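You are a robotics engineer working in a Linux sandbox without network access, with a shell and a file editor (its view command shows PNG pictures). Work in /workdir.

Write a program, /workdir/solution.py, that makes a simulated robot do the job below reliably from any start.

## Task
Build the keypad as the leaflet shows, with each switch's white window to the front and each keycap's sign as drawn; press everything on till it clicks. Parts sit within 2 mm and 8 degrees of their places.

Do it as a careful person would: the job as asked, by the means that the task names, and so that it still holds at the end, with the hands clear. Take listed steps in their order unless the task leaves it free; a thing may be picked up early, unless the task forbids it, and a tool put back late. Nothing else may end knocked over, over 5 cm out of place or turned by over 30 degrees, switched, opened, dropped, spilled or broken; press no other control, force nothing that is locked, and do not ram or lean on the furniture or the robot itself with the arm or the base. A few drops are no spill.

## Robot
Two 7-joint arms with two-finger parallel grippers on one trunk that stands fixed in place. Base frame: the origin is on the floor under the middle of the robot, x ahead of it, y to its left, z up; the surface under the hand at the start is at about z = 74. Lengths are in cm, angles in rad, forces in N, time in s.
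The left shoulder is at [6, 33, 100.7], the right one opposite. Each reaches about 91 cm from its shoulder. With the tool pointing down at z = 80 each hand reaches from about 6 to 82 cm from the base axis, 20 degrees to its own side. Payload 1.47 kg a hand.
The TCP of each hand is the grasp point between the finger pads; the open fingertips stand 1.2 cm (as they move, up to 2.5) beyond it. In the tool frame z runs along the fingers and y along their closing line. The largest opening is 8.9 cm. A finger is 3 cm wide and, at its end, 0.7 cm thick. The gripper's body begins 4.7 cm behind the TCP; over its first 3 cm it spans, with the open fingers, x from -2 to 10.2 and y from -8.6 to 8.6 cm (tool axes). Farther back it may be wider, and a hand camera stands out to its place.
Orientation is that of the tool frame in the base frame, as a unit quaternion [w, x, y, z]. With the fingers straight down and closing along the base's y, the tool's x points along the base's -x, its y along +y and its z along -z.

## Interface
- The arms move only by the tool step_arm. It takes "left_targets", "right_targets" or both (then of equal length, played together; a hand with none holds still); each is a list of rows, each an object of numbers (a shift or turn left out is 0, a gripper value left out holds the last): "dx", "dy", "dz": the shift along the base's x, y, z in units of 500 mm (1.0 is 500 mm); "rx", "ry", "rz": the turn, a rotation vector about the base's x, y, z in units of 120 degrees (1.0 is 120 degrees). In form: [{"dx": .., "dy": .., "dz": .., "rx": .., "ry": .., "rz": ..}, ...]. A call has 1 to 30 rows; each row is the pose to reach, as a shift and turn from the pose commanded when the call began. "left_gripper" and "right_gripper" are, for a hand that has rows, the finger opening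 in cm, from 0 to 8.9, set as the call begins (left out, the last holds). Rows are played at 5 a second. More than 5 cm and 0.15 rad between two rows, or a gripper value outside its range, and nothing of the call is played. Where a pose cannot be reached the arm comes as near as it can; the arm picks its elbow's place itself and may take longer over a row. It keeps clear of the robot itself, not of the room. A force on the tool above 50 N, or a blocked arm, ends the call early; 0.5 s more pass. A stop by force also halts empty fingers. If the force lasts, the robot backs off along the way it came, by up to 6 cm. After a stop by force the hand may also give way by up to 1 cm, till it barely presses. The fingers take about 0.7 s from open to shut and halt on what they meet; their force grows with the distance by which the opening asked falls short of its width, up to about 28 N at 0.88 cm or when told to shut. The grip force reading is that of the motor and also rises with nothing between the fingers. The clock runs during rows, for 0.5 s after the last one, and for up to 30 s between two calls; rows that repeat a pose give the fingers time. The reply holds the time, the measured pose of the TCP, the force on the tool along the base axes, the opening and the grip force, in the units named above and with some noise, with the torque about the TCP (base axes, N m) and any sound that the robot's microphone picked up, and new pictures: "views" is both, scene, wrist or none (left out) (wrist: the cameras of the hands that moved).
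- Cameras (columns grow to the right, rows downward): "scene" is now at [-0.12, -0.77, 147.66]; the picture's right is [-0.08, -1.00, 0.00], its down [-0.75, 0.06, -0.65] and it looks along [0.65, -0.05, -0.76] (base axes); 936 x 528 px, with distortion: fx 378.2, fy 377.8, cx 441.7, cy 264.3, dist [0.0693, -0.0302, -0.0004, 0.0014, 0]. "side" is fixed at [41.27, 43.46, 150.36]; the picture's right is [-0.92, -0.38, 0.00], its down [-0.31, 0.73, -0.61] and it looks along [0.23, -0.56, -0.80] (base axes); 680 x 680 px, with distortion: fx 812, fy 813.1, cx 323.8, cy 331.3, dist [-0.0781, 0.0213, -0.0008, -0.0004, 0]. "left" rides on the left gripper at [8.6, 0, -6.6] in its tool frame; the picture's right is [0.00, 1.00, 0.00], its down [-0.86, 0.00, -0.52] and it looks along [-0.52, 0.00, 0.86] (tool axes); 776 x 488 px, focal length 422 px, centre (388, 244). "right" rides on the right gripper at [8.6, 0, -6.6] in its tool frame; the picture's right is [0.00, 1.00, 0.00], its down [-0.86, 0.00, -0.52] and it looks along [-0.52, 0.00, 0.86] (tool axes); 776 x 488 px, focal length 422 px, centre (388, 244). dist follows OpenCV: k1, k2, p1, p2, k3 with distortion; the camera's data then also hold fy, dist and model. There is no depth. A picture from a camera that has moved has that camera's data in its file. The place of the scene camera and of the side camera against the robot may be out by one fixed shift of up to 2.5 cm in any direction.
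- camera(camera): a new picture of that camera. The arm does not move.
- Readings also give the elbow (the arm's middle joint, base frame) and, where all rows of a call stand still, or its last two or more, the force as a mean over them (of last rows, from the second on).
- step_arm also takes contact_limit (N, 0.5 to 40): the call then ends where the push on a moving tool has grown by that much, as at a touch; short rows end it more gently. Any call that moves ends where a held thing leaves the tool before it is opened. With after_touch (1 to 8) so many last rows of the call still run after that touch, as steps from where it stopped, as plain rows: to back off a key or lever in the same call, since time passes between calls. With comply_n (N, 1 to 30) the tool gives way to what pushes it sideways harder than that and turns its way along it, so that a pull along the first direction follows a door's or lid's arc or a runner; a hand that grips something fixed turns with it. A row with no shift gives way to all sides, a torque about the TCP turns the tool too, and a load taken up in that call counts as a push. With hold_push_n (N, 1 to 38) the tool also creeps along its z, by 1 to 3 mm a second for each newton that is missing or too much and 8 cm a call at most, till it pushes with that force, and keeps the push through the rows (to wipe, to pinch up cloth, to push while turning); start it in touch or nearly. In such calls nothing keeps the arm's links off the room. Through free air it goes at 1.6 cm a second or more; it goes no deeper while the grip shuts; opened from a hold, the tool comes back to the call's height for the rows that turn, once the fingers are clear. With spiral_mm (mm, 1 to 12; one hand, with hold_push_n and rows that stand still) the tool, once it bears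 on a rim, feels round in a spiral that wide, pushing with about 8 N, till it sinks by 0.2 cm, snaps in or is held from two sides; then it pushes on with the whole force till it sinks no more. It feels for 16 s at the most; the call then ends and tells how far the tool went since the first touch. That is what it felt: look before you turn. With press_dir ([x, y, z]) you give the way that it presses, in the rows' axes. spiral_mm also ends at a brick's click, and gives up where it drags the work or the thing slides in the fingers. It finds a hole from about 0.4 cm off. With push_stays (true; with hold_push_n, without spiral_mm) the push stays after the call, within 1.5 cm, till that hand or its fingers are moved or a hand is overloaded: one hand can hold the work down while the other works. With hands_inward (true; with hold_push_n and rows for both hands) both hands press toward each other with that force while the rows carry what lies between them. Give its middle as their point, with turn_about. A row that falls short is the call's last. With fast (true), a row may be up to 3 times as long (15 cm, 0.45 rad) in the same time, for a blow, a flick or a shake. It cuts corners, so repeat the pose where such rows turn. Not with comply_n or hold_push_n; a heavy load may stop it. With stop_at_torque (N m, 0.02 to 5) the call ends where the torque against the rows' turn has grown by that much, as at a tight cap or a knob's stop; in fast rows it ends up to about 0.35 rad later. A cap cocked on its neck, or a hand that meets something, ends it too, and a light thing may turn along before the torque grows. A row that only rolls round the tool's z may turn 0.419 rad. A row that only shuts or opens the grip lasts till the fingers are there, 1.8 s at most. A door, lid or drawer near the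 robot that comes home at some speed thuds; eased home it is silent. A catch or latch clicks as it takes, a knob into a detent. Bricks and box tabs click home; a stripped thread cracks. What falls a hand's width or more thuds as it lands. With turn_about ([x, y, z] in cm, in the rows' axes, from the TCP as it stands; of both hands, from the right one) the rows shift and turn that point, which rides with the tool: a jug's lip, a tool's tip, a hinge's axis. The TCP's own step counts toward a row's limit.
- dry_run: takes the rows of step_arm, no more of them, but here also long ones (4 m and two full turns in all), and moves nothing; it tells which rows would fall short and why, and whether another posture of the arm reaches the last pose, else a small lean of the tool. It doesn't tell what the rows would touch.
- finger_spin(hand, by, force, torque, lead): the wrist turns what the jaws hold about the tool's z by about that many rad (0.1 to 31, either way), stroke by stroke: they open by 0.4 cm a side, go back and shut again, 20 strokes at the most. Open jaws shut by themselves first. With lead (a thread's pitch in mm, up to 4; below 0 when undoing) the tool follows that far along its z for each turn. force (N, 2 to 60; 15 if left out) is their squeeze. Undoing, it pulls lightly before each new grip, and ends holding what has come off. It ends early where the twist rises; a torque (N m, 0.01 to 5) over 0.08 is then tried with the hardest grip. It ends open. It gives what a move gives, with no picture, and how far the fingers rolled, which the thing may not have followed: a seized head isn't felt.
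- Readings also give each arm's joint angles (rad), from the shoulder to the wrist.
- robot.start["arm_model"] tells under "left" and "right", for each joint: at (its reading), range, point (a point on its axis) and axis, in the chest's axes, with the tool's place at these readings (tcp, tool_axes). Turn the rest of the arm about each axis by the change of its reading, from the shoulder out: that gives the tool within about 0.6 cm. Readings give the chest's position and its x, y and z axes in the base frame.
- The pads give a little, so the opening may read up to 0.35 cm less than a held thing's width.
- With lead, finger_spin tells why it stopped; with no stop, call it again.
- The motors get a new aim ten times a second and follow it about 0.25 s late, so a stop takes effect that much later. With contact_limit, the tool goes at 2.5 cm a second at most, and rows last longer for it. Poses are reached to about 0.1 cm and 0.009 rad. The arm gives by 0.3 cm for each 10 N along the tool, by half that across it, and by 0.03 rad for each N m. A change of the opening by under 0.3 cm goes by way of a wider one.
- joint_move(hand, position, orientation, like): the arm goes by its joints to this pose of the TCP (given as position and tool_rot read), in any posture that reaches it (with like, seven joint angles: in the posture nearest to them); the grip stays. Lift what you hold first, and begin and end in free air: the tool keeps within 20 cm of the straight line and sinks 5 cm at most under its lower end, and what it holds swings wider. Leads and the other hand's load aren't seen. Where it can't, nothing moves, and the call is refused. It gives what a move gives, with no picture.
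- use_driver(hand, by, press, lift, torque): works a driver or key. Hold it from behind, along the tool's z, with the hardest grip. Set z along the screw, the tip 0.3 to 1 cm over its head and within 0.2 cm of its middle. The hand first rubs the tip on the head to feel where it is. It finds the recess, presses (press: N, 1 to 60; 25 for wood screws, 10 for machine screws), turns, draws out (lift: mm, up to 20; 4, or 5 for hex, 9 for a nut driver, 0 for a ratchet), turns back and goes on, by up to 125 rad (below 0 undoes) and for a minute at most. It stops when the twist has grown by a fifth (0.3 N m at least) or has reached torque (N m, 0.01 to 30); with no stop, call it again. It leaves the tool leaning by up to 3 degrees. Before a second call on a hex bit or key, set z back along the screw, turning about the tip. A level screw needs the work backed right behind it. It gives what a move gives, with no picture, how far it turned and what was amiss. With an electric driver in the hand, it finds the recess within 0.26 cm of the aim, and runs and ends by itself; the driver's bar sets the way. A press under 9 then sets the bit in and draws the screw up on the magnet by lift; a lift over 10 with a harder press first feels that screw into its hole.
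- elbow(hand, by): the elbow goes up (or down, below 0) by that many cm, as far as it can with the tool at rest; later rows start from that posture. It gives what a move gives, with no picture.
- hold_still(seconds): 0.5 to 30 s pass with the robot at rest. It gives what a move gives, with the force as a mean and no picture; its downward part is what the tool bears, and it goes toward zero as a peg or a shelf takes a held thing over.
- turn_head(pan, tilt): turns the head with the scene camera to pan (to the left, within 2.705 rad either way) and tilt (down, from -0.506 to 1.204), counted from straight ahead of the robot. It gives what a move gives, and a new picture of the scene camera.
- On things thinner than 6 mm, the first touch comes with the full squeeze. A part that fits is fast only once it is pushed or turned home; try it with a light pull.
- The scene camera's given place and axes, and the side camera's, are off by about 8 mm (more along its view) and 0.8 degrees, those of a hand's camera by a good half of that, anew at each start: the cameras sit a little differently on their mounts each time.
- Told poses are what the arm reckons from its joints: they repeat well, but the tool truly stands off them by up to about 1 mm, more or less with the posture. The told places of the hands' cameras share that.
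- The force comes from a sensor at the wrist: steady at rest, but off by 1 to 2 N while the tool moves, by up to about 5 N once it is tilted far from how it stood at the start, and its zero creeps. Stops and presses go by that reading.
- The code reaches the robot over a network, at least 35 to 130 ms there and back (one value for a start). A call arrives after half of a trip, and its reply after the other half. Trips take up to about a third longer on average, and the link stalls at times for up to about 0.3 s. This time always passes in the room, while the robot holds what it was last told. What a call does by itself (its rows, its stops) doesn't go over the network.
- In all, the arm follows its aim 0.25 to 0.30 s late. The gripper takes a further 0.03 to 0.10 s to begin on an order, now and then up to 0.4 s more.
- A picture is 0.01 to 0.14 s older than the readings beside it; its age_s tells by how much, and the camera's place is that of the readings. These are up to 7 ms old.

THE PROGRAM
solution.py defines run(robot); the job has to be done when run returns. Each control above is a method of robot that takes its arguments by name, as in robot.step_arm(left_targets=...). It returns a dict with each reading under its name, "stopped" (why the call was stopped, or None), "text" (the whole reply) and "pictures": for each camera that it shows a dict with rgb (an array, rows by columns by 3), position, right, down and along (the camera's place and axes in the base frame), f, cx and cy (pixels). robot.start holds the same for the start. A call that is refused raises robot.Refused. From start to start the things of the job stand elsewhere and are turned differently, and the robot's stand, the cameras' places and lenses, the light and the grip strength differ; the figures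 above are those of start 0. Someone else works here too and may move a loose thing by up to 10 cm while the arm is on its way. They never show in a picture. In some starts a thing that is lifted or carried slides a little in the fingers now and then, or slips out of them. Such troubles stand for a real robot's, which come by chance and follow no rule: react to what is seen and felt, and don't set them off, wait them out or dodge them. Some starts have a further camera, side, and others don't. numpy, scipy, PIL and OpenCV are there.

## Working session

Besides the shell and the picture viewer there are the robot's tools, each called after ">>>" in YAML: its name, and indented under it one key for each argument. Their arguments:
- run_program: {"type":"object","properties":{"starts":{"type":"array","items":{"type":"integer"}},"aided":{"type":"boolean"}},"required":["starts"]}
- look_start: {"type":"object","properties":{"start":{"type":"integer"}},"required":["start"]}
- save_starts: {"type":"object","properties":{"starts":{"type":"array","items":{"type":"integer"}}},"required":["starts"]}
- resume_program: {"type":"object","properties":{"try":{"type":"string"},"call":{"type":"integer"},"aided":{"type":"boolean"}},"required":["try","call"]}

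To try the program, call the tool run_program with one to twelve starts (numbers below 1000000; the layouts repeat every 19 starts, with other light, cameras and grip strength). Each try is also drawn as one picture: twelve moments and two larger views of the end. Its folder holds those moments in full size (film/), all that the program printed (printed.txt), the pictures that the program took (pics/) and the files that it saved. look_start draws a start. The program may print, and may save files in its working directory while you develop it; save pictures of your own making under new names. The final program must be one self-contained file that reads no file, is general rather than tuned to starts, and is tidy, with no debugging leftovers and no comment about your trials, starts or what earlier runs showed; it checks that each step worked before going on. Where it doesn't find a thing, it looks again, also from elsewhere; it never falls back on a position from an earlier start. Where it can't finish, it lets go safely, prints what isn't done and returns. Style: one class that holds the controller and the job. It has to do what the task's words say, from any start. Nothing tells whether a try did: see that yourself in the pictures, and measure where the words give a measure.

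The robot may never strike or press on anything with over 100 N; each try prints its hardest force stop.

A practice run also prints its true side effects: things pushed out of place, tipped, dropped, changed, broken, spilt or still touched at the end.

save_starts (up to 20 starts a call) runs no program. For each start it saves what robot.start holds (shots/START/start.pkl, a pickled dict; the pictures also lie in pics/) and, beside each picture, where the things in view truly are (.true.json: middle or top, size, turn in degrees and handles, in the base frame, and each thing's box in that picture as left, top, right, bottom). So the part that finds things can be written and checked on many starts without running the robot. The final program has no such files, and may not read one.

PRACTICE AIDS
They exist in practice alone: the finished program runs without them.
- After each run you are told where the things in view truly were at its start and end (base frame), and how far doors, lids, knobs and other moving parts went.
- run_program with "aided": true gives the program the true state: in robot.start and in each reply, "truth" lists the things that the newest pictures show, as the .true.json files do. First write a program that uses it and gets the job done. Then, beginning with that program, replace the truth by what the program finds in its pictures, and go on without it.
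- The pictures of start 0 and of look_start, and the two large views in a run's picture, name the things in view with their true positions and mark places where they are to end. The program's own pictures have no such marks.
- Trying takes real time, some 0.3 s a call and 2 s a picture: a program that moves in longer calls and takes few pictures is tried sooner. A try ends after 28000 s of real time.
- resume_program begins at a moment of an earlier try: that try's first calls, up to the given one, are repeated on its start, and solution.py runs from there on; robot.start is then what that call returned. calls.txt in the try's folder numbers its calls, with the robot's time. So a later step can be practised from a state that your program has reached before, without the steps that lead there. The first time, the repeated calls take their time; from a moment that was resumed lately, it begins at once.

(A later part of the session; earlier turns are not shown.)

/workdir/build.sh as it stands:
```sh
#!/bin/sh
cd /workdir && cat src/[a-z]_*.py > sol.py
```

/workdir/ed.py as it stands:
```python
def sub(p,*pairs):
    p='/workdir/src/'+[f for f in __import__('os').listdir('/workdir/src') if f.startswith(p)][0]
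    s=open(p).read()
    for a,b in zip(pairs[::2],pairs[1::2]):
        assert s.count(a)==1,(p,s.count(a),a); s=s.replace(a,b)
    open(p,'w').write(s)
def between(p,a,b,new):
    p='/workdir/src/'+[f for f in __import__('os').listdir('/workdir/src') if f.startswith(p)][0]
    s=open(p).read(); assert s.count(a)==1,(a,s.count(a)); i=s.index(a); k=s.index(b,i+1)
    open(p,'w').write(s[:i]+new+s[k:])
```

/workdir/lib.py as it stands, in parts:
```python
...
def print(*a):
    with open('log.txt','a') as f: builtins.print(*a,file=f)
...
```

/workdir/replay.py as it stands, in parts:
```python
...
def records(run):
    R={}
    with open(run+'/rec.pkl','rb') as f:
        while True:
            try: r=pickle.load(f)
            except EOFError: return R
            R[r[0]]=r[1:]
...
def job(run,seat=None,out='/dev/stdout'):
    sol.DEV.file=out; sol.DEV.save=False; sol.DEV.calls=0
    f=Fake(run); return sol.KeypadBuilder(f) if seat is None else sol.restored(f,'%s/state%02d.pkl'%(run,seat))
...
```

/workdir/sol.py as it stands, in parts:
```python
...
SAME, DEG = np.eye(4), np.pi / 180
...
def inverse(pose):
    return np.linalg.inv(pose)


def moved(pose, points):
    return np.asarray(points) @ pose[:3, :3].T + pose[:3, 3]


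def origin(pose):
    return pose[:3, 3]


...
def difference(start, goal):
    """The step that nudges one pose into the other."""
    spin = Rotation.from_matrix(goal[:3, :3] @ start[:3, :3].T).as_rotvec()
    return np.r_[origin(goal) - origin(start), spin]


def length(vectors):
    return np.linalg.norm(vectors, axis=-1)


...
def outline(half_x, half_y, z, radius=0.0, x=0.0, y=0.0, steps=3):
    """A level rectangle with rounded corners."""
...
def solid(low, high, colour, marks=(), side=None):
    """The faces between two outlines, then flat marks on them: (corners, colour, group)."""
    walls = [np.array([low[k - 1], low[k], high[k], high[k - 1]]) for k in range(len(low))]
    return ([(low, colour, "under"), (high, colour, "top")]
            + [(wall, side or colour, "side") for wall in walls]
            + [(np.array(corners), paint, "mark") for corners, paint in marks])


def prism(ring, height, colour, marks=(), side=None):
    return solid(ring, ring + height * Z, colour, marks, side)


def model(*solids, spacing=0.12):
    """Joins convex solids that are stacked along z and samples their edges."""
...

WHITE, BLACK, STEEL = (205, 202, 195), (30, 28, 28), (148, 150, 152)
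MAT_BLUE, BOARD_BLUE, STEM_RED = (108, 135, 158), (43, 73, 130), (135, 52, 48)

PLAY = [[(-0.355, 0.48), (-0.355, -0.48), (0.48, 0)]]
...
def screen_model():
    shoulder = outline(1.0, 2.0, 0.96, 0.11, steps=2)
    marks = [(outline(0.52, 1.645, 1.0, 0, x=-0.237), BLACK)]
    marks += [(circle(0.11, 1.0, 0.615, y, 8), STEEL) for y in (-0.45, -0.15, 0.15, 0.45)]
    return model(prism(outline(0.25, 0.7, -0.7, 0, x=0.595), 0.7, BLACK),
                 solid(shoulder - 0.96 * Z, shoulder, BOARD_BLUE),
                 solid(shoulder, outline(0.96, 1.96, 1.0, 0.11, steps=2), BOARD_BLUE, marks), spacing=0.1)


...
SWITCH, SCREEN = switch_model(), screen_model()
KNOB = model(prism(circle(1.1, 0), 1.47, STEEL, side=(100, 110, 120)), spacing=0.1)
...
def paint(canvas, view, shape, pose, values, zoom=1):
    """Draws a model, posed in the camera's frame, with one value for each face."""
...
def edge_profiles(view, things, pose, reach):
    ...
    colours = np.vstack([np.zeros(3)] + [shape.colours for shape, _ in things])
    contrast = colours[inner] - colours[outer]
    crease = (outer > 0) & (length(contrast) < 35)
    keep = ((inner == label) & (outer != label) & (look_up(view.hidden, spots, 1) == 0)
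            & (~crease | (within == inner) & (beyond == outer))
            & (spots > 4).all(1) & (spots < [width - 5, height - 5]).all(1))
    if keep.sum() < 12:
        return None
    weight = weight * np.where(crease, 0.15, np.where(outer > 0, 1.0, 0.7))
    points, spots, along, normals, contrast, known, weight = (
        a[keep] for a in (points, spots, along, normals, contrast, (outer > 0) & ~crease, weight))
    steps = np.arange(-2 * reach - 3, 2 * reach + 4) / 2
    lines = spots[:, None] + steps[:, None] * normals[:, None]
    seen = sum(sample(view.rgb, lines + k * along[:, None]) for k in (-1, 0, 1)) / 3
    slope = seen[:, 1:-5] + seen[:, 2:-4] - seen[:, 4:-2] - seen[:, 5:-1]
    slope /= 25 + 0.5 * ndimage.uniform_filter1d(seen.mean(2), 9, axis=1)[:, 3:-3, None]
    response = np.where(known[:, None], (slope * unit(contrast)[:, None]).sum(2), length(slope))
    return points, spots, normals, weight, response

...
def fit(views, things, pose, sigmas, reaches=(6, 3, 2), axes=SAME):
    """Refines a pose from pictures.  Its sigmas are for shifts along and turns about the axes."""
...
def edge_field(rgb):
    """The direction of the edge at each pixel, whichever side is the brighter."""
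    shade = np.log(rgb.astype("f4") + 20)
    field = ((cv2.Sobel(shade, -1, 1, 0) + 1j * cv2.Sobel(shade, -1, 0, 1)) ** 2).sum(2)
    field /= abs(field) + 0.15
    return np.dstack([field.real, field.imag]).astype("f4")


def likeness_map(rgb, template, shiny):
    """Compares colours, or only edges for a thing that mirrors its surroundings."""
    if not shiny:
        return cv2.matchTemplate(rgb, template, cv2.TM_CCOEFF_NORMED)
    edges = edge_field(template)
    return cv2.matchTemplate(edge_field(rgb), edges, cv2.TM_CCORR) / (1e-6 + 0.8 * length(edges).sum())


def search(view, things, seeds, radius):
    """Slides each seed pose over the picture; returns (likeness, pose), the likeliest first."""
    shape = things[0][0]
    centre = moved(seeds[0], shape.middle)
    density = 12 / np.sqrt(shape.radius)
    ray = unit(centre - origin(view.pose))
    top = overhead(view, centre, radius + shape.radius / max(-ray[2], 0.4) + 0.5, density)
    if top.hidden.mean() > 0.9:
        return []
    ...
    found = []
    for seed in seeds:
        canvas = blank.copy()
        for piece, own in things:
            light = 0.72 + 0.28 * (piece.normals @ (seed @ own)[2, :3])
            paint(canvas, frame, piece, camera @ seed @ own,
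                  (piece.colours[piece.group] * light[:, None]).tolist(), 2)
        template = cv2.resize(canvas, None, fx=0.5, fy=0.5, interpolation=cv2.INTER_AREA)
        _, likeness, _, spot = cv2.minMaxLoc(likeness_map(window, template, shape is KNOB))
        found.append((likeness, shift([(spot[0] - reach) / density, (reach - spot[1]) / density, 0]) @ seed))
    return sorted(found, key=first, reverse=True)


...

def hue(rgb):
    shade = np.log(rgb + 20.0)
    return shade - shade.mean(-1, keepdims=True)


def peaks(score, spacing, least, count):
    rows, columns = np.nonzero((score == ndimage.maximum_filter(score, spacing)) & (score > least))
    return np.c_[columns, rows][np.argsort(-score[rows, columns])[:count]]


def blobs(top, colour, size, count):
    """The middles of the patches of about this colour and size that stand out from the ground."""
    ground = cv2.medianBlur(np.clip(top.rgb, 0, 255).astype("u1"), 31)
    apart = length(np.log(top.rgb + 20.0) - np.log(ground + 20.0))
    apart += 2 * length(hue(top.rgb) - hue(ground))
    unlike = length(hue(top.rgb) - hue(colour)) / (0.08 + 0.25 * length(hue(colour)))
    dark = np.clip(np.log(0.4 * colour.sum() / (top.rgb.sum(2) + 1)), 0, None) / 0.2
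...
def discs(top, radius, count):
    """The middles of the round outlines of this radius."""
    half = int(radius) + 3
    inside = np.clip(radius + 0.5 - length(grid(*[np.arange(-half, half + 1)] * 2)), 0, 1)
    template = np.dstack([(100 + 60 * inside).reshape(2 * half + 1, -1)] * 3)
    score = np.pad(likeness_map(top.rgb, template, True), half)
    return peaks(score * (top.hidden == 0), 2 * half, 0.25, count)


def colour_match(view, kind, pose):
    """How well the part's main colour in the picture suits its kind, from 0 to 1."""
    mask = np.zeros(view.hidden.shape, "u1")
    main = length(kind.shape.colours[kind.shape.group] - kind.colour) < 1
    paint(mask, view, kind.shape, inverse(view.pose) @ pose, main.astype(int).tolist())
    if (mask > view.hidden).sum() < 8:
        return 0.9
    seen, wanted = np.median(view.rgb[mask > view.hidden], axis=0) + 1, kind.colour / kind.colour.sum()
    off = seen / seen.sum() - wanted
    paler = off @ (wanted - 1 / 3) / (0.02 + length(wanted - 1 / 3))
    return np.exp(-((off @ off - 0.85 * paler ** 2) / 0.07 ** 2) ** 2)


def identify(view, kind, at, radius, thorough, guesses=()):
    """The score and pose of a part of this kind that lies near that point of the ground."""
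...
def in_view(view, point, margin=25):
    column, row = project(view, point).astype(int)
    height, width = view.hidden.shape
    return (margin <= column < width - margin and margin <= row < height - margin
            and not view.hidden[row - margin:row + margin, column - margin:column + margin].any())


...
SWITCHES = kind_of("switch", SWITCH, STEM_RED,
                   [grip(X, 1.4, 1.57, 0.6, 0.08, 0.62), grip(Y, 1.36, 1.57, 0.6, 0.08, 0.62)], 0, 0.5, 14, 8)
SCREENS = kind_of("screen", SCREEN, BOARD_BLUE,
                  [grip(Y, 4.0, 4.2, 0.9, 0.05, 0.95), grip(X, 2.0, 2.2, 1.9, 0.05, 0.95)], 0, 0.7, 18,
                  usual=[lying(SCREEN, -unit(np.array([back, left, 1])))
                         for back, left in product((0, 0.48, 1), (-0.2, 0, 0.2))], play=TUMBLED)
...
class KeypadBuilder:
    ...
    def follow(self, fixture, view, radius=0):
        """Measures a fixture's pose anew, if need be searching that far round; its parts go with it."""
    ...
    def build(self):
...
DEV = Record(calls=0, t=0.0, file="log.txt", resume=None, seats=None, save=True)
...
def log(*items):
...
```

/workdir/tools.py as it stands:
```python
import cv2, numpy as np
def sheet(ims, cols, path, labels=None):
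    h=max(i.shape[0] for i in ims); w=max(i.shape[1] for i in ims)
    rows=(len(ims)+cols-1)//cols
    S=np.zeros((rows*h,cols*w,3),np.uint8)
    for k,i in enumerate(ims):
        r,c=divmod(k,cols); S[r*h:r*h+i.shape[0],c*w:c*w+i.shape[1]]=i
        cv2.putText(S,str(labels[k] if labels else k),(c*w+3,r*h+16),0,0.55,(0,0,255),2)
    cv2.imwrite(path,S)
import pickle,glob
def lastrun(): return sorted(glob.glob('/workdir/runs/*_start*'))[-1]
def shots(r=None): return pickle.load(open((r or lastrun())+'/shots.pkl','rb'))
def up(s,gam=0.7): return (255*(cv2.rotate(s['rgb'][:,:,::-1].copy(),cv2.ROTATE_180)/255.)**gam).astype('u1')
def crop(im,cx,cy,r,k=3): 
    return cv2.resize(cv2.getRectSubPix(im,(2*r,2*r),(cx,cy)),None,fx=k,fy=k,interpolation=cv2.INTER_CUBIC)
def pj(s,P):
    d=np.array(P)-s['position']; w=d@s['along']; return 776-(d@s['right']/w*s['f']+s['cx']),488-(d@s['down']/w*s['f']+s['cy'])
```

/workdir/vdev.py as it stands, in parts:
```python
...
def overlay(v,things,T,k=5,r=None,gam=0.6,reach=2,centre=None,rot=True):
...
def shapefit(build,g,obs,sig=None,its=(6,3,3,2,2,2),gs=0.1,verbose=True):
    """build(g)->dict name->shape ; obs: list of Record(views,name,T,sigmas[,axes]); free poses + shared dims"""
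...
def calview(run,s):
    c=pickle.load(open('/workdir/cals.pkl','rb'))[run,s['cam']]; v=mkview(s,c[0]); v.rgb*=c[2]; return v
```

View /workdir/v/a.png

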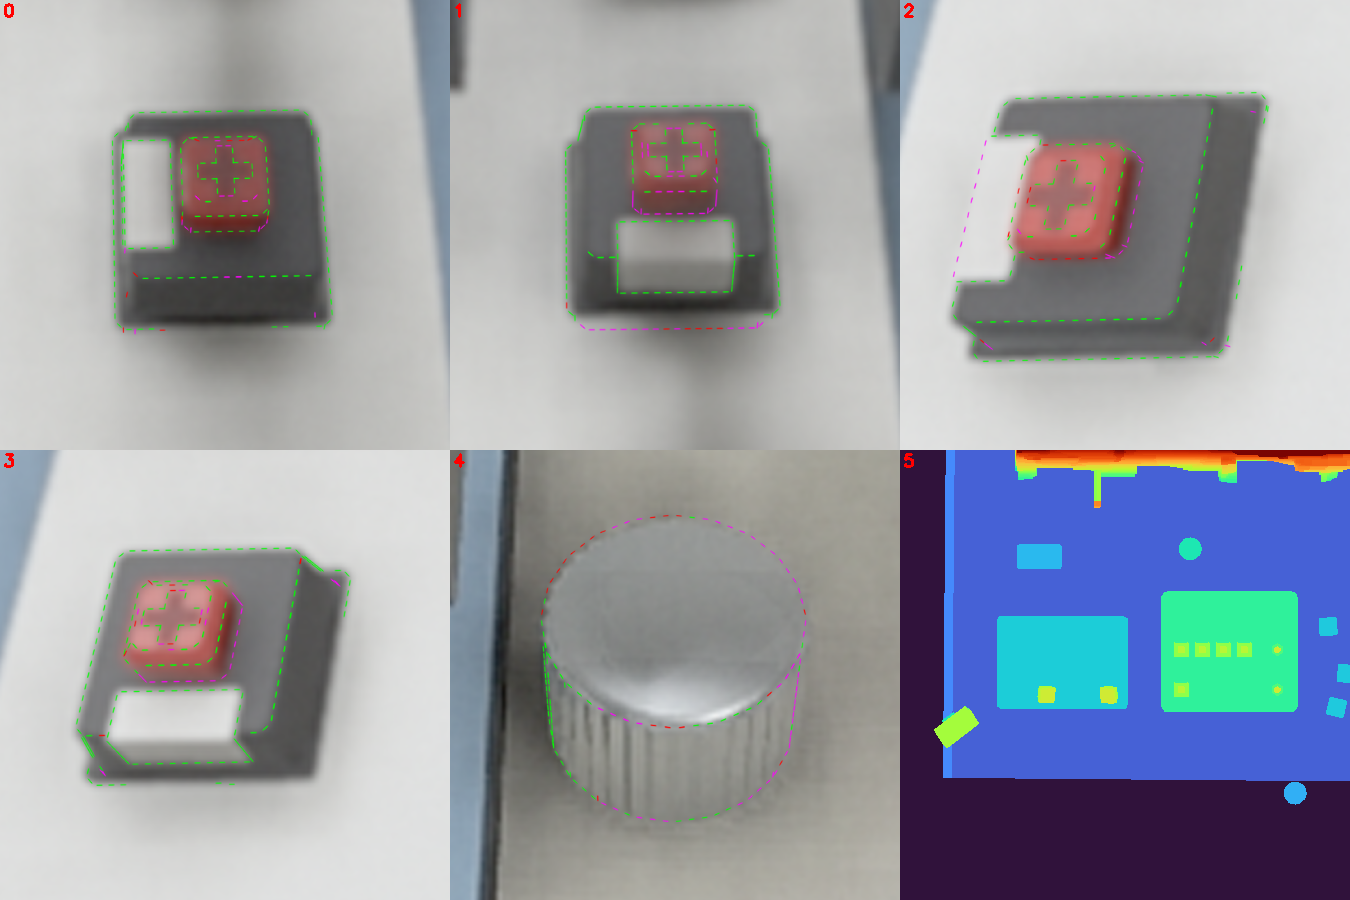

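```bash
cd /workdir; cat > t1.py <<'E'
import replay, sol, vdev, cv2, numpy as np
from sol import *
run='runs/010_start0'
j=replay.job(run,0); R=replay.records(run)
print(j.hands[0].gain,j.hands[1].gain)
for n in (31,34,39):
  view=replay.view(run,n,j,R)
  j.follow(j.tray,view)
  for p in j.parts:
    if p.kind is SWITCHES and in_view(view,origin(p.pose)):
        kind=p.kind;pose=p.pose
        mask = np.zeros(view.hidden.shape, "u1")
        main = length(kind.shape.colours[kind.shape.group] - kind.colour) < 1
        paint(mask, view, kind.shape, inverse(view.pose) @ pose, main.astype(int).tolist())
        print(n,np.median(view.rgb[mask > view.hidden], axis=0),colour_match(view,kind,pose))
E
python t1.py; cat t_parts.py | head -60
```

```text
[0.9   0.925 0.929] [0.871 0.877 0.883]
31 [84.6   36.986 36.247] 0.9778415041486833
31 [81.9   44.384 44.612] 0.5591293296028661
31 [146.7    55.479  52.976] 0.9999673747646758
31 [126.9    53.63   52.047] 0.9927697597817445
31 [95.4   43.921 42.753] 0.9483618125612405
31 [107.1    55.479  55.765] 0.700129799915884
31 [115.2    49.932  49.259] 0.9809638569877777
31 [79.2   33.288 32.529] 0.9912763833102171
34 [109.8    49.932  48.329] 0.9624036827417183
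34 [99.    42.534 39.965] 0.9932451411366566
34 [135.     80.445  81.788] 0.2521657496480066
34 [138.6    82.295  81.788] 0.3047883864168409
34 [132.3    58.253  56.694] 0.9795640793731384
34 [99.    43.921 41.824] 0.9812034455272896
34 [130.5    67.5    67.847] 0.7083462264775859
34 [115.65   49.932  48.794] 0.9853710428003246
39 [133.2    61.952  59.482] 0.9502435701803398
39 [117.9    51.781  49.259] 0.9861014946853504
39 [163.8    96.164  96.659] 0.3195515336988955
39 [162.     96.164  95.729] 0.3046675039804891
39 [159.75   70.274  68.312] 0.9810795911240657
39 [117.     52.705  50.188] 0.9748882671854037
39 [153.45   81.37   79.929] 0.6848073951051402
39 [142.2    61.49   59.482] 0.9880796849235006
from vdev import *
import sys
S3=shots('runs/003_start17'); S5=shots('runs/005_start17'); S6=shots('runs/006_start17'); S4=shots('runs/004_start17')
def vis(v,T,m=40,d=26):
    c=project(v,origin(T)); return m<c[0]<776-m and m<c[1]<488-m and not v.hidden[int(c[1]),int(c[0])] and length(origin(T)-origin(v.pose))<d
def sw(g):
    h=g['h']
    win=[([(-g['wo'],-g['ww'],h),(-g['wo'],g['ww'],h),(-g['wx'],g['ww'],h),(-g['wx'],-g['ww'],h)],WHITE)]
    win+=[([(-g['wo'],-g['ww'],h),(-g['wo'],g['ww'],h),(-g['wf'],g['ww'],g['wz']),(-g['wf'],-g['ww'],g['wz'])],WHITE)]
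    cross=[(outline(g['ca'],g['cb'],g['sh2']),(120,35,30)),(outline(g['cb'],g['ca'],g['sh2']),(120,35,30))]
    return {'s':model(prism(outline(g['fl'],g['fl'],0,.06,steps=1),g['ft'],BLACK),
        solid(outline(g['bot'],g['boty'],g['ft'],.06,steps=1),outline(g['top'],g['topy'],h,.06,steps=1),BLACK,win),
        prism(outline(g['st'],g['st'],h,.05,steps=1),g['sh']-h,STEM_RED),
        solid(outline(g['st'],g['st'],g['sh'],.05,steps=1),outline(g['s2'],g['s2'],g['sh2'],.05,steps=1),STEM_RED,cross),spacing=.08)}
def cap(g):
    out={}
    P=lambda poly,sg=1:[(sg*v,-sg*u,g['h']) for u,v in poly]
    signs=dict(play=[[(g['p0'],g['p1']),(g['p0'],-g['p1']),(g['p2'],0)]],
      fwd=[[(g['f0'],g['f1']),(g['f0'],-g['f1']),(g['f2'],0)],[(g['f3'],g['f1']),(g['f3'],-g['f1']),(g['f4'],0)]],
      eject=[[(-g['e0'],g['e1']),(g['e0'],g['e1']),(0,g['e2'])],[(-g['e0'],g['e3']),(g['e0'],g['e3']),(g['e0'],g['e4']),(-g['e0'],g['e4'])]],
      skip=[[(g['s0'],g['s1']),(g['s0'],-g['s1']),(g['s2'],0)],[(g['s3'],-g['s1']),(g['s4'],-g['s1']),(g['s4'],g['s1']),(g['s3'],g['s1'])]],
      arrow=[[(-g['a0'],g['a1']),(g['a0'],g['a1']),(0,g['a2'])],[(-g['a3'],g['a4']),(g['a3'],g['a4']),(g['a3'],g['a1']),(-g['a3'],g['a1'])]])
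    for n,(c,s,sg,ink) in dict(blue=((35,70,135),'fwd',-1,WHITE),green=((40,125,55),'play',1,WHITE),purple=((95,45,140),'fwd',1,WHITE),red=((170,40,35),'eject',1,WHITE),white=((190,185,175),'skip',-1,BLACK),yellow=((200,160,30),'skip',1,BLACK),orange=((205,105,30),'arrow',-1,WHITE),pink=((190,100,140),'arrow',1,BLACK)).items():
        out[n]=model(solid(outline(g['b'],g['b'],0,g['r']),outline(g['t'],g['t'],g['h']-g['bev'],g['r']),c),solid(outline(g['t'],g['t'],g['h']-g['bev'],g['r']),outline(g['t']-g['bev'],g['t']-g['bev'],g['h'],g['r']-.03),c,[(P(p,sg),ink) for p in signs[s]]),spacing=.08)
    return out
def scr(g):
    h=g['h']
    marks=[(outline(g['dx'],g['dy'],h,0,g['dc']),BLACK)]+[(circle(g['pr'],h,g['px'],(k-1.5)*g['pp'],8),STEEL) for k in range(4)]
    return {'s':model(prism(outline(.25,.7,-.7,0,.6),.7,BLACK),solid(outline(g['a'],g['b'],0,g['r']),outline(g['a'],g['b'],h-g['bev'],g['r']),BOARD_BLUE),solid(outline(g['a'],g['b'],h-g['bev'],g['r']),outline(g['a']-g['bev'],g['b']-g['bev'],h,g['r']),BOARD_BLUE,marks),spacing=.1)}
def knob(g):
    return {'s':model(solid(circle(g['r'],0),circle(g['r1'],g['h']),STEEL),solid(circle(g['r1'],g['h']),circle(g['r2'],g['h2']),STEEL),spacing=.1)}
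def tray(g):
    return {'t':model(prism(outline(g['a'],g['b'],-g['h'],g['r']),g['h'],WHITE,[(outline(g['p'],g['p'],0,0,x,y),(90,95,100)) for x in(-3,3) for y in(-4.8,-1.6,1.6,4.8)][:8 if g['p']>0 else 0]),spacing=.25),
            'u':model(prism(outline(g['a'],g['b'],-g['h'],g['r']),g['h'],WHITE),spacing=.25),
            'h':model(prism(outline(g['ha'],g['hb'],-g['hh'],g['hr']),g['hh'],WHITE,[(outline(g['sa'],g['sb'],0,0,g['sx']),(90,90,90))]),spacing=.12)}
which=sys.argv[1]
obs=[]
if which=='sw':
    build=sw; g=dict(fl=.78,ft=.1,bot=.71,boty=.71,top=.66,topy=.64,h=.65,ww=.415,wx=.355,wo=.69,wf=.72,wz=.26,st=.3,sh=.93,s2=.23,sh2=1.0,ca=.19,cb=.06)
    yaws=[-90,0,-90,-90,-180,-90,0,-90]
    V=[mkview(s) for s in S3[9:13]+S5[:7]+[S6[0]]]
    for k,(x,y) in enumerate(product((61.7,55.7),(18.5,15.3,12.1,8.9))):
        T=shift([x,y,75.7])@turn(Z*DEG*(yaws[k]+90))
        obs+=[Record(views=[v],name='s',T=T,sigmas=[.2,.2,.02,.005,.005,.03]) for v in V if vis(v,T)]
if which=='cap':
    build=cap; g=dict(b=.9,t=.86,h=1,bev=.06,r=.2,p0=-.35,p1=.47,p2=.47,f0=-.5,f1=.43,f2=.05,f3=0.0,f4=.55,e0=.47,e1=-.06,e2=.47,e3=-.39,e4=-.18,s0=-.47,s1=.41,s2=.2,s3=.23,s4=.43,a0=.43,a1=0,a2=.52,a3=.15,a4=-.5)
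    V=[mkview(s) for s in [S3[6],S3[8],S6[12],S6[15],S6[18],S6[21],S6[24],S6[25],S6[26]]]; gone=[0,0,0,1,2,3,4,4,4]
    for k,(n,x,y,a) in enumerate([('blue',57.7,-23.2,-86),('green',52.7,-23.2,-98),('purple',62.7,-19,-10),('red',52.7,-14.8,-80),('white',56.7,-13.4,-160),('yellow',62.7,-14.8,-174),('orange',52.7,-19,-83),('pink',57.7,-19,-100)]):
        T=shift([x,y,74.7])@turn(Z*DEG*(a+90))
        obs+=[Record(views=[v],name=n,T=T,sigmas=[.2,.2,.02,.005,.005,.1]) for v,go in zip(V,gone) if vis(v,T) and k>=go]
if which=='scr':
    build=scr; g=dict(h=1,dx=.52,dy=1.65,dc=-.23,pr=.1,px=.62,pp=.3,a=1,b=2,r=.1,bev=.05)
    R=turn(Z*9*DEG)@turn(-Y*26*DEG); T=shift([66.9,11.8,75.3])@R@shift([0,0,-.15])
    obs=[Record(views=[mkview(s) for s in S3[9:13]+[S5[8]]],name='s',T=T,sigmas=[.2,.2,.2,.1,.1,.1]),Record(views=[mkview(S6[8])],name='s',T=T,sigmas=[.1,.1,.05,.1,.1,.1])]
if which=='knob':
    build=knob; g=dict(r=1.1,r1=1.1,h=1.4,r2=1.0,h2=1.5)
    for p,vs in(((49.2,-6.23),[S3[8],S6[24],S6[13],S3[5],S3[7]]+S4[:5]),((72.45,-27.15),[S6[27],S3[1],S3[3],S6[26]])):
        T=shift([*p,74.7]); obs+=[Record(views=[v],name='s',T=T,sigmas=[.2,.2,.02,.005,.005,.001]) for v in map(mkview,vs) if vis(v,T,30,35)]
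if which=='tray':
    build=tray; g=dict(a=4.6,b=6.4,h=1,r=.4,p=.72,ha=1.2,hb=2.2,hh=1,hr=.2,sa=.27,sb=.72,sx=.6)
```

```bash
cd /workdir; cat > t_refit.py <<'E'
import replay, sol, vdev, cv2, numpy as np, re, sys
from sol import *
from vdev import shapefit, overlay
from tools import sheet
def sw(g):
    h=g['h']
    win=[([(-g['wo'],-g['ww'],h),(-g['wo'],g['ww'],h),(-g['wx'],g['ww'],h),(-g['wx'],-g['ww'],h)],WHITE)]
    win+=[([(-g['wo'],-g['ww'],h),(-g['wo'],g['ww'],h),(-g['wf'],g['ww'],g['wz']),(-g['wf'],-g['ww'],g['wz'])],WHITE)]
    cross=[(outline(g['ca'],g['cb'],g['sh2']),(95,40,36)),(outline(g['cb'],g['ca'],g['sh2']),(95,40,36))]
    return {'s':model(prism(outline(g['flx'],g['fl'],0,.06,steps=1),g['ft'],BLACK),
        solid(outline(g['bot'],g['boty'],g['ft'],.06,steps=1),outline(g['top'],g['topy'],h,.06,steps=1),BLACK,win),
        prism(outline(g['st'],g['st'],h,.06,steps=1),g['sh']-h,STEM_RED),
        solid(outline(g['st'],g['st'],g['sh'],.06,steps=1),outline(g['s2'],g['s2'],g['sh2'],.06,steps=1),STEM_RED,cross),spacing=.08)}
g=dict(flx=.745,fl=.785,ft=.06,bot=.71,boty=.71,top=.667,topy=.638,h=.65,ww=.415,wx=.365,wo=.705,wf=.72,wz=.25,st=.3,sh=.93,s2=.23,sh2=1.02,ca=.19,cb=.06)
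obs=[]
for run in ('runs/010_start17','runs/010_start3','runs/010_start11'):
    R=replay.records(run); L=open(run+'/log.txt').read()
    for seat in range(0,6):
        n=int(re.search(r'==== seat %d .*?\n *(\d+) +[\d.]+ +seen'%seat,L,re.S).group(1))
        j=replay.job(run,seat,'/dev/null'); v=replay.view(run,n,j,R); j.follow(j.tray,v)
        for p in j.parts:
            if p.kind is SWITCHES and not p.seated and in_view(v,origin(p.pose),30) and length(origin(p.pose)-origin(v.pose))<16:
                obs.append(Record(views=[v],name='s',T=p.pose,sigmas=[.2,.2,.02,.005,.005,.03],reach=6))
print(len(obs))
g=shapefit(sw,g,obs,its=(4,3,2,2),gs=.05)
S=sw(g)['s']
sheet([cv2.resize(overlay(o.views[0],[(S,SAME)],o.T,k=6),(380,380)) for o in obs[::max(1,len(obs)//8)][:8]],4,'v/a.png')
E
time python t_refit.py
```

```text
51
0 median miss 0.255 share 0.814
1 median miss 0.212 share 0.873
2 median miss 0.197 share 0.874
3 median miss 0.19 share 0.878
flx=0.781(5), fl=0.783(5), ft=0.021(17), bot=0.743(25), boty=0.734(26), top=0.669(7), topy=0.635(5), h=0.646(15), ww=0.414(5), wx=0.367(5), wo=0.708(7), wf=0.716(14), wz=0.240(32), st=0.301(3), sh=0.928(17), s2=0.226(7), sh2=1.018(15), ca=0.185(7), cb=0.060(4)
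real	0m14.653s
user	0m13.490s
sys	0m0.526s
```

View /workdir/v/a.png

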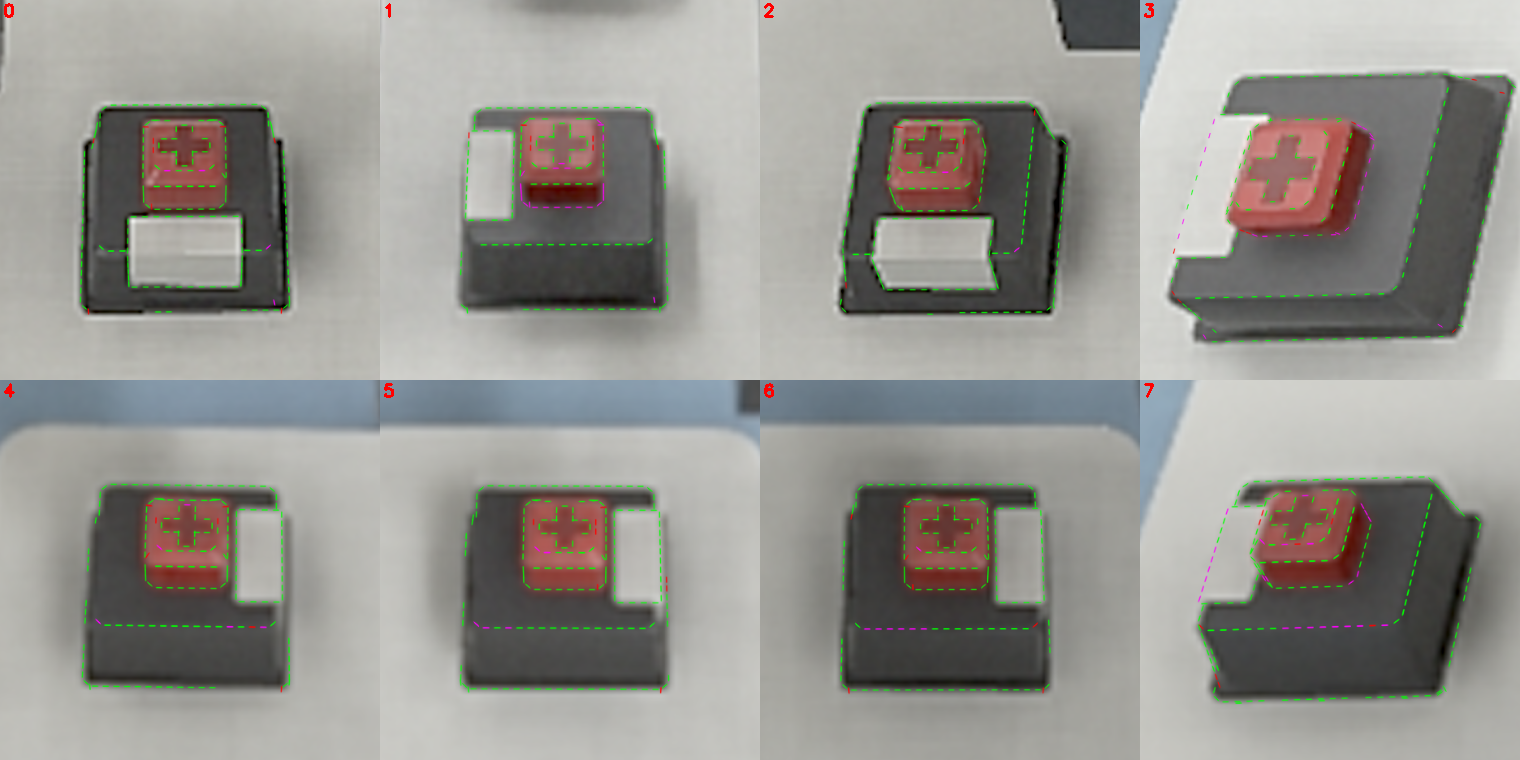

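```bash
cd /workdir; python - <<'E'
from ed import *
sub('b','''WHITE, BLACK, STEEL = (205, 202, 195), (30, 28, 28), (148, 150, 152)
''','''WHITE, BLACK, STEEL = (205, 202, 195), (30, 28, 28), (148, 150, 152)
ANY_SHADE = (0, 0, 0)
''','marks = [(outline(0.52, 1.645, 1.0, 0, x=-0.237), BLACK)]','marks = [(outline(0.52, 1.645, 1.0, 0, x=-0.237), ANY_SHADE)]')
sub('c','''    weight = weight * np.where(crease, 0.15, np.where(outer > 0, 1.0, 0.7))
''','''    weight = weight * np.where(crease, 0.15, np.where(outer > 0, 1.0, 0.7))
    known = colours[inner].any(1) & colours[outer].any(1) & ~crease
''','contrast, (outer > 0) & ~crease, weight))','contrast, known, weight))')
between('d','def likeness_map','def search','''def hue(rgb):
    shade = np.log(rgb + 20.0)
    return shade - shade.mean(-1, keepdims=True)


def likeness_map(rgb, template, shape):
    """Compares colours; only hues where glass may gleam, and only edges for mirroring metal."""
    if shape is KNOB:
        edges = edge_field(template)
        return cv2.matchTemplate(edge_field(rgb), edges, cv2.TM_CCORR) / (1e-6 + 0.8 * length(edges).sum())
    if shape is SCREEN:
        rgb, template = hue(rgb), hue(template)
    return cv2.matchTemplate(rgb, template, cv2.TM_CCOEFF_NORMED)


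''')
sub('d','''def hue(rgb):
    shade = np.log(rgb + 20.0)
    return shade - shade.mean(-1, keepdims=True)


def peaks''','def peaks','likeness_map(window, template, shape is KNOB)','likeness_map(window, template, shape)','likeness_map(top.rgb, template, True)','likeness_map(top.rgb, template, KNOB)','0.85 * paler ** 2','1.04 * paler ** 2')
E
./build.sh; cat t_scr.py; cat t_surv.py
```

```text
from replay import *; from sol import *; from vdev import overlay,sheet,calview,shots
import glob,json
TR={}
for k in range(19):
    for f in glob.glob('shots/%d/pics/*.true.json'%k):
        d=json.load(open(f)); d=d if isinstance(d,list) else d.get('things',d)
        for t in d:
            if 'screen' in t['name']: TR[k]=t
ims=[];lab=[]
def test(v,n):
    t=TR[n%19]; c=np.array(t['centre'])
    if not in_view(v,c,12): return
    sc,P=identify(v,SCREENS,np.array([c[0]+.2,c[1]-.2,74.7 if c[2]>75.1 else 74]),.9,True)
    if P is None: return
    o=overlay(v,[(SCREEN,SAME)],P,k=3,r=38 if length(c-origin(v.pose))>27 else 55); ims.append(cv2.resize(o,(228,228))); lab.append('%d %d e%.1f'%(n,100*sc,length(moved(P,SCREEN.middle)-c)))
for run in sorted(glob.glob('runs/009_*')):
    j=job(run,0); R=records(run)
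    for n in [n for n in R if R[n][0]=='camera' and n<=28]: test(view(run,n,j,R),int(run[14:]))
for run in sorted(glob.glob('runs/00[78]_*')):
    for s in shots(run)[:2]: test(calview(run[5:],s),int(run[14:]))
sheet(ims,7,'v/a.png',lab); print({k:(t['centre'],t['yaw']) for k,t in TR.items()})
import sys,cProfile,pstats; from replay import *; from sol import *; from t_map import *
ims=[]
_t=KeypadBuilder.travel
def tr(*a):
    with suppress(RuntimeError): _t(*a)
KeypadBuilder.travel=tr
for r in sys.argv[1:]:
    j=job(r,out='/tmp/l.txt'); open('/tmp/l.txt','w').close()
    pr=cProfile.Profile(); pr.runcall(j.survey); print(r,[(k.name,j.missing(k)) for k in KINDS if j.missing(k)],[l for l in open('/tmp/l.txt') if 'screen' in l or 'knob' in l]); ims.append(mapim(j)[::3,::3].repeat(2,0).repeat(2,1))
sheet(ims,2 if len(ims)<5 else 3,'v/a.png')
pstats.Stats(pr).sort_stats('cumtime').print_stats(22)
```

```bash
cd /workdir; cat > t_scr.py <<'E'
from replay import *; from sol import *; from vdev import overlay,sheet,calview,shots
import glob,json,sys
TR={}
for k in range(19):
    for f in glob.glob('shots/%d/pics/*.true.json'%k):
        d=json.load(open(f)); d=d if isinstance(d,list) else d.get('things',d)
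        for t in d:
            if 'screen' in t['name']: TR[k]=t
ims=[];lab=[]
def test(v,n,c=None):
    t=TR[n%19]; c=np.array(t['centre']) if c is None else np.array(c)
    if not in_view(v,c,12): return
    sc,P=identify(v,SCREENS,np.array([c[0]+.4,c[1]-.4,74.7 if c[2]>75.1 or n==3 else 74]),1.4,True)
    if P is None: return
    o=overlay(v,[(SCREEN,SAME)],P,k=3); ims.append(cv2.resize(o,(228,228))); lab.append('%d %d e%.1f'%(n,100*sc,length(moved(P,SCREEN.middle)-c)))
for run,ns,c in (('runs/010_start3',[190,196],[50.8,.9,75.3]),('runs/010_start3',[174],None),('runs/010_start17',[166,171],None),('runs/010_start11',[233],None)):
    j=job(run,0); R=records(run)
    for n in ns: test(view(run,n,j,R),int(run[14:]),c)
for run in sorted(glob.glob('runs/010_*')):
    j=job(run,0); R=records(run)
    for n in [n for n in R if R[n][0]=='camera' and n<=28][::2]: test(view(run,n,j,R),int(run[14:]))
for run in sorted(glob.glob('runs/00[78]_*')):
    for s in shots(run)[:1]: test(calview(run[5:],s),int(run[14:]))
sheet(ims,7,'v/a.png',lab)
E
time python t_scr.py
```

```text
real	0m43.606s
user	0m30.377s
sys	0m0.714s
```

View /workdir/v/a.png

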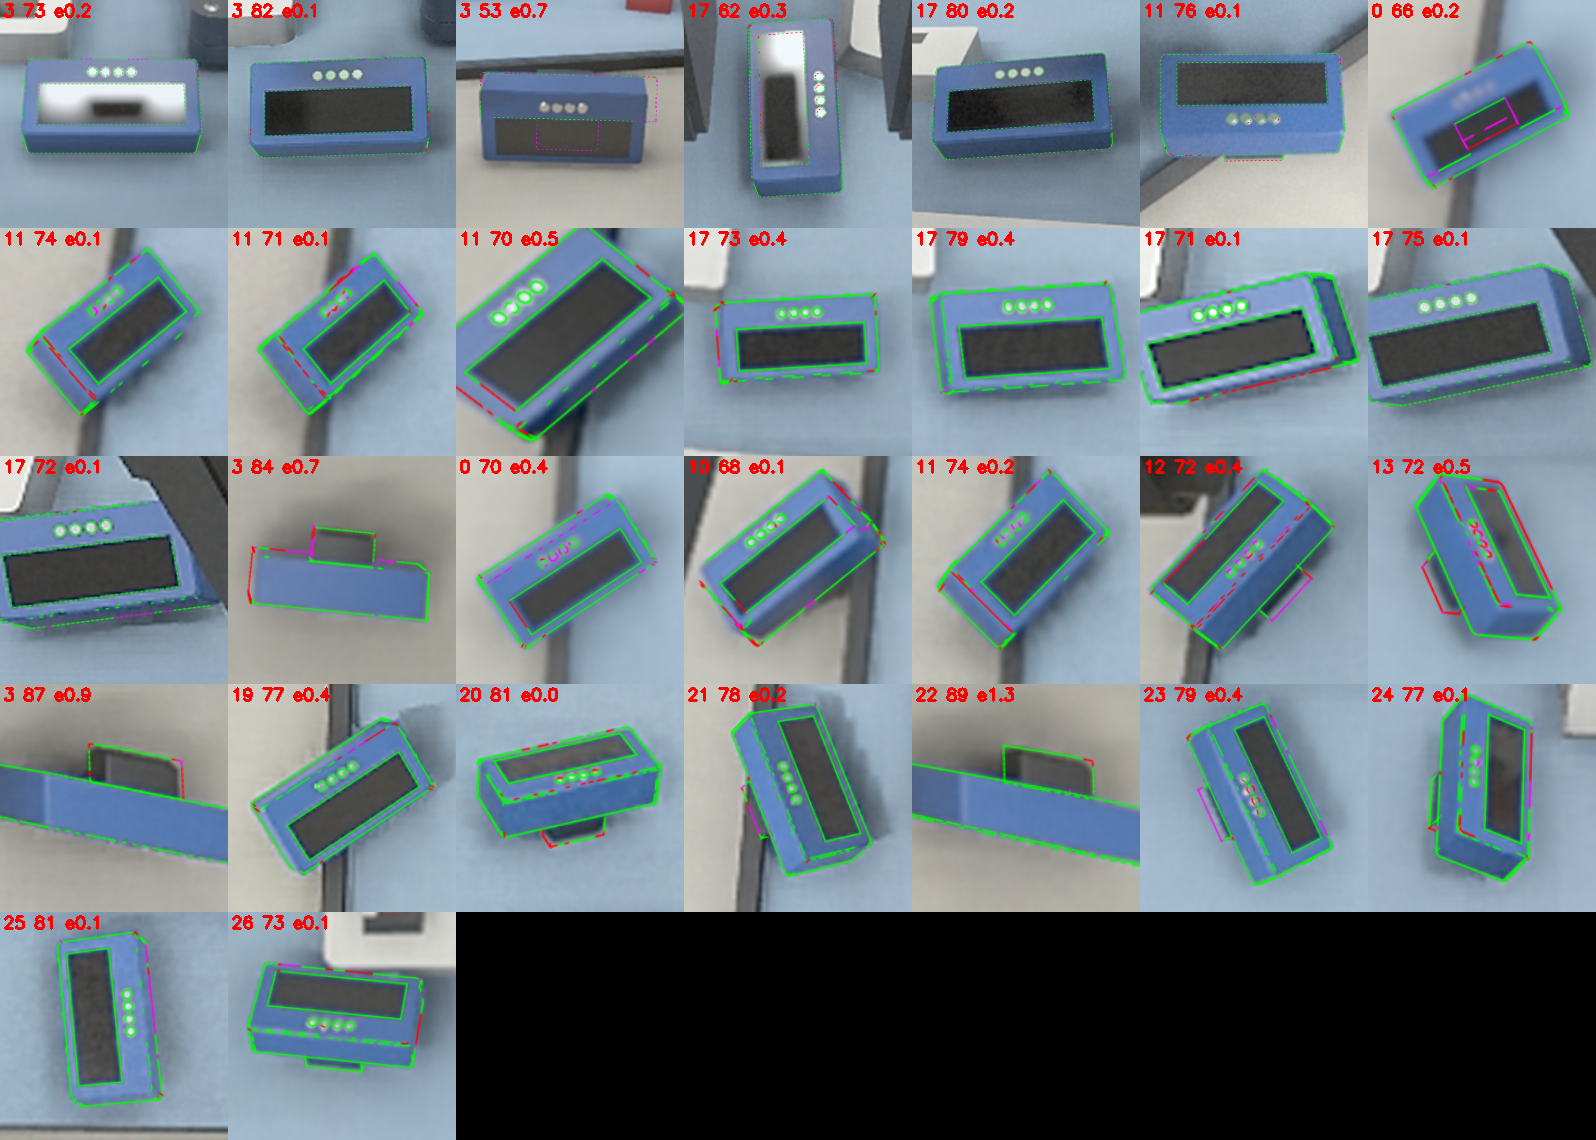

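```bash
cd /workdir; python - <<'E'
from ed import *
between('d','''    for likeness, pose in matches:
''','''    return best


def turned''','''    for likeness, pose in matches:
        if len(tried) == 4 or likeness < max(0.3, matches[0][0] - 0.12):
            break
        if all(length(difference(pose, other)[3:]) > 0.3 for other in tried):
            tried.append(pose)
            pose, share = fit([view], things, fit([view], things, pose, sigmas, reaches[:2])[0], sigmas, reaches[1:])
            likeness = max([0, *map(first, search(view, things, [pose], 0.2))])
            best = max(best, (np.sqrt(likeness * share), pose), key=first)
''')
E
./build.sh; sed -i 's/ or n==3 else 74/ else 74/' t_scr.py;  time python t_scr.py
```

```text
real	0m26.984s
user	0m25.994s
sys	0m0.450s
```

View /workdir/v/a.png

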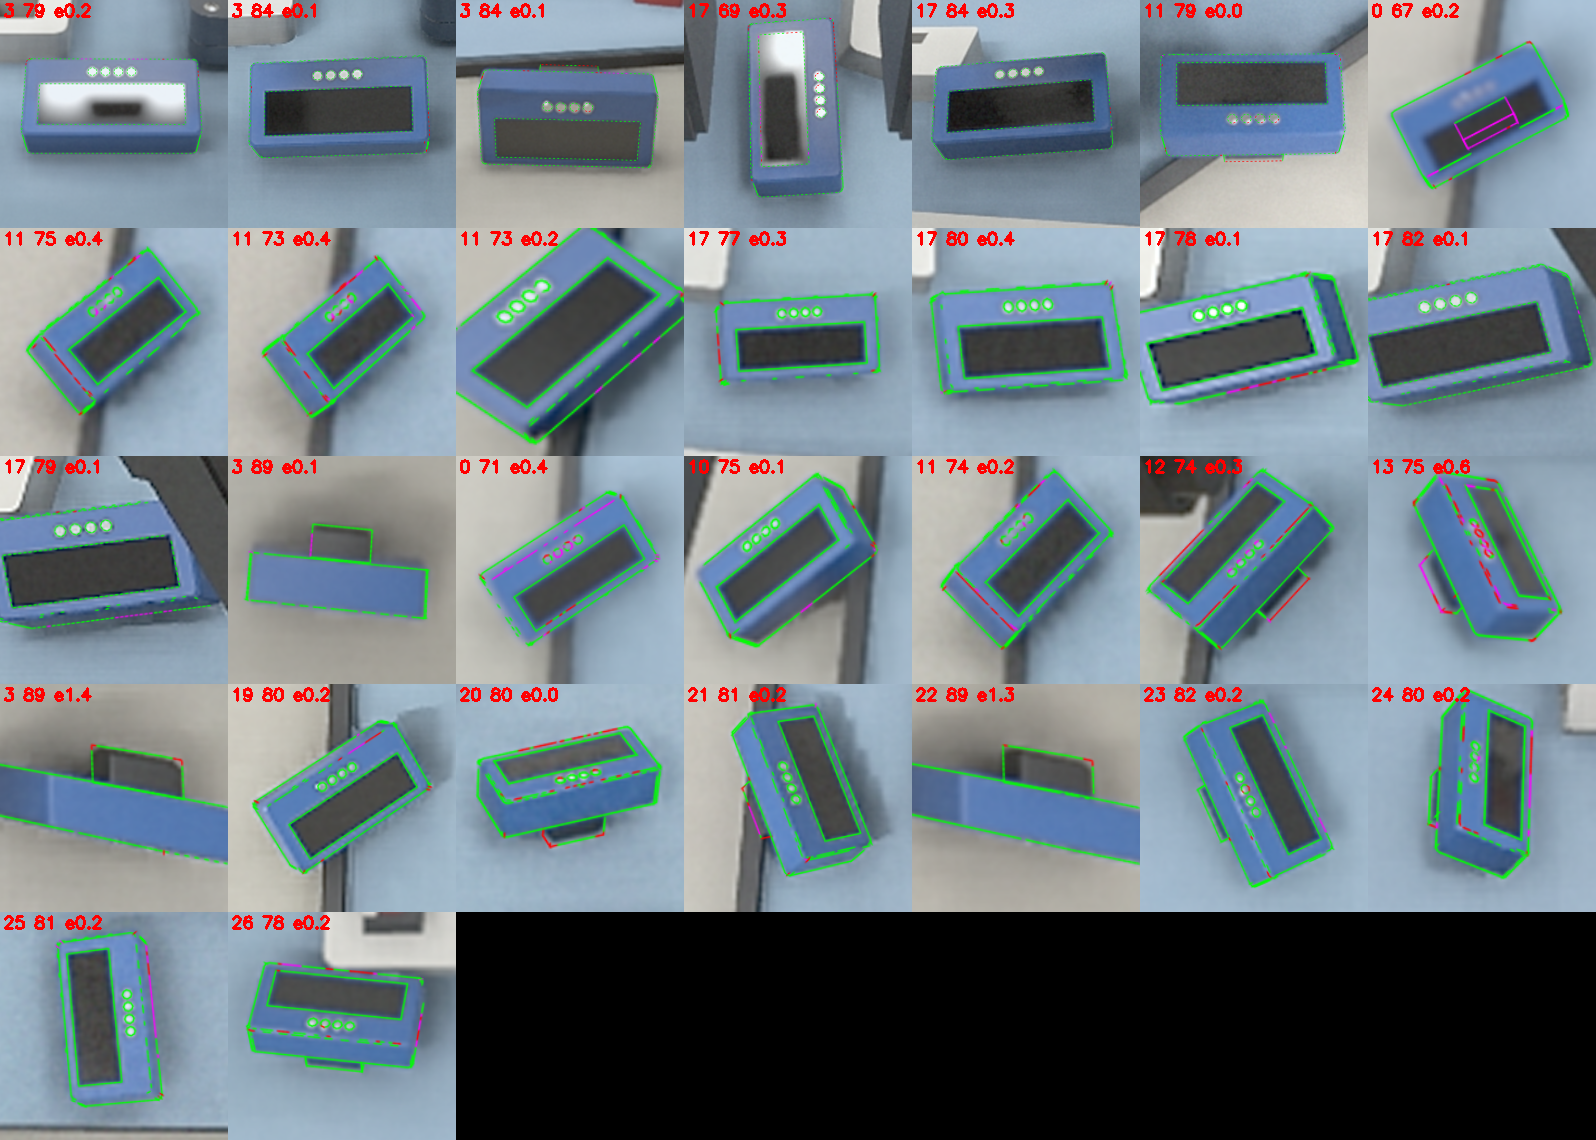

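```bash
cd /workdir; cat > t_hand.py <<'E'
import replay, sol, vdev, cv2, numpy as np, re, sys
from sol import *
from vdev import overlay
from tools import sheet
ims=[];lab=[]
import gzip
for run,seats in (('runs/010_start11',(5,6,7)),('runs/010_start0',(0,1,2))):
  for seat in seats:
    got=[]
    f0=sol.fit
    def spy(views,things,pose,sigmas,reaches=(6,3,2),axes=SAME):
        if axes is not SAME: got.append((sol.DEV.calls,views[0],things,pose))
        return f0(views,things,pose,sigmas,reaches,axes)
    import importlib.util
    spec=importlib.util.spec_from_file_location('old','/workdir/solution.py'); old=importlib.util.module_from_spec(spec); spec.loader.exec_module(old)
    replay.sol=old; old.fit=spy; sol.DEV=old.DEV
    j=replay.job(run,seat,'/dev/null'); old.DEV.seats=seat+1
    try: j.build()
    except SystemError: pass
    for n,v,things,pose in got[:1]+got[3:4]:
        for sg in ([0.12, 0.1, 0.12, 0.02, 0.08, 0.02],[0.12, 0.1, 0.12, 0.08, 0.08, 0.02]):
            P,s=fit([v],things,pose,sg,(20,8,3,2),v.tool)
            if sg[3]>.05: P,s=fit([v],things,P,sg,(5,3,2),v.tool)
            print(n,round(s,2),difference(inverse(v.tool)@pose,inverse(v.tool)@P),v.width)
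            ims.append(cv2.resize(overlay(v,things,P,k=5,gam=.5),(300,300))); lab.append('%d %.2f'%(n,s))
sheet(ims,4,'v/a.png',lab)
E
time python t_hand.py
```

```text
120 0.41 [-0.019 -0.014 -0.029 -0.001  0.044  0.001] 1.41
120 0.4 [-0.017 -0.029 -0.025 -0.011  0.057  0.001] 1.41
the switch does not sit in the fingers as it should; looking again
137 0.33 [-0.048  0.008 -0.05   0.001  0.033 -0.001] 1.47
137 0.47 [-0.063 -0.009 -0.072  0.071  0.025 -0.002] 1.47
164 0.49 [-0.024 -0.012 -0.034  0.001  0.007 -0.001] 1.47
164 0.53 [-0.024 -0.019 -0.041  0.01   0.003 -0.003] 1.47
222 0.43 [-0.04  -0.01  -0.045 -0.     0.009  0.001] 1.41
222 0.45 [-0.036 -0.008 -0.049 -0.004  0.01   0.001] 1.41
the switch is not where it was; looking again
the switch is not where it was; looking again
48 0.64 [ 0.001 -0.002  0.011  0.    -0.001 -0.001] 1.37
48 0.63 [-0.004 -0.004  0.017  0.004 -0.    -0.001] 1.37
66 0.38 [-0.017 -0.076 -0.023 -0.002  0.    -0.001] 1.39
66 0.38 [-0.021 -0.074 -0.025 -0.015 -0.004 -0.002] 1.39
84 0.85 [ 0.098 -0.017  0.083 -0.005 -0.002  0.003] 1.39
84 0.81 [ 0.104 -0.003  0.084 -0.028  0.005  0.001] 1.39
real	1m20.979s
user	0m59.460s
sys	0m1.120s
```

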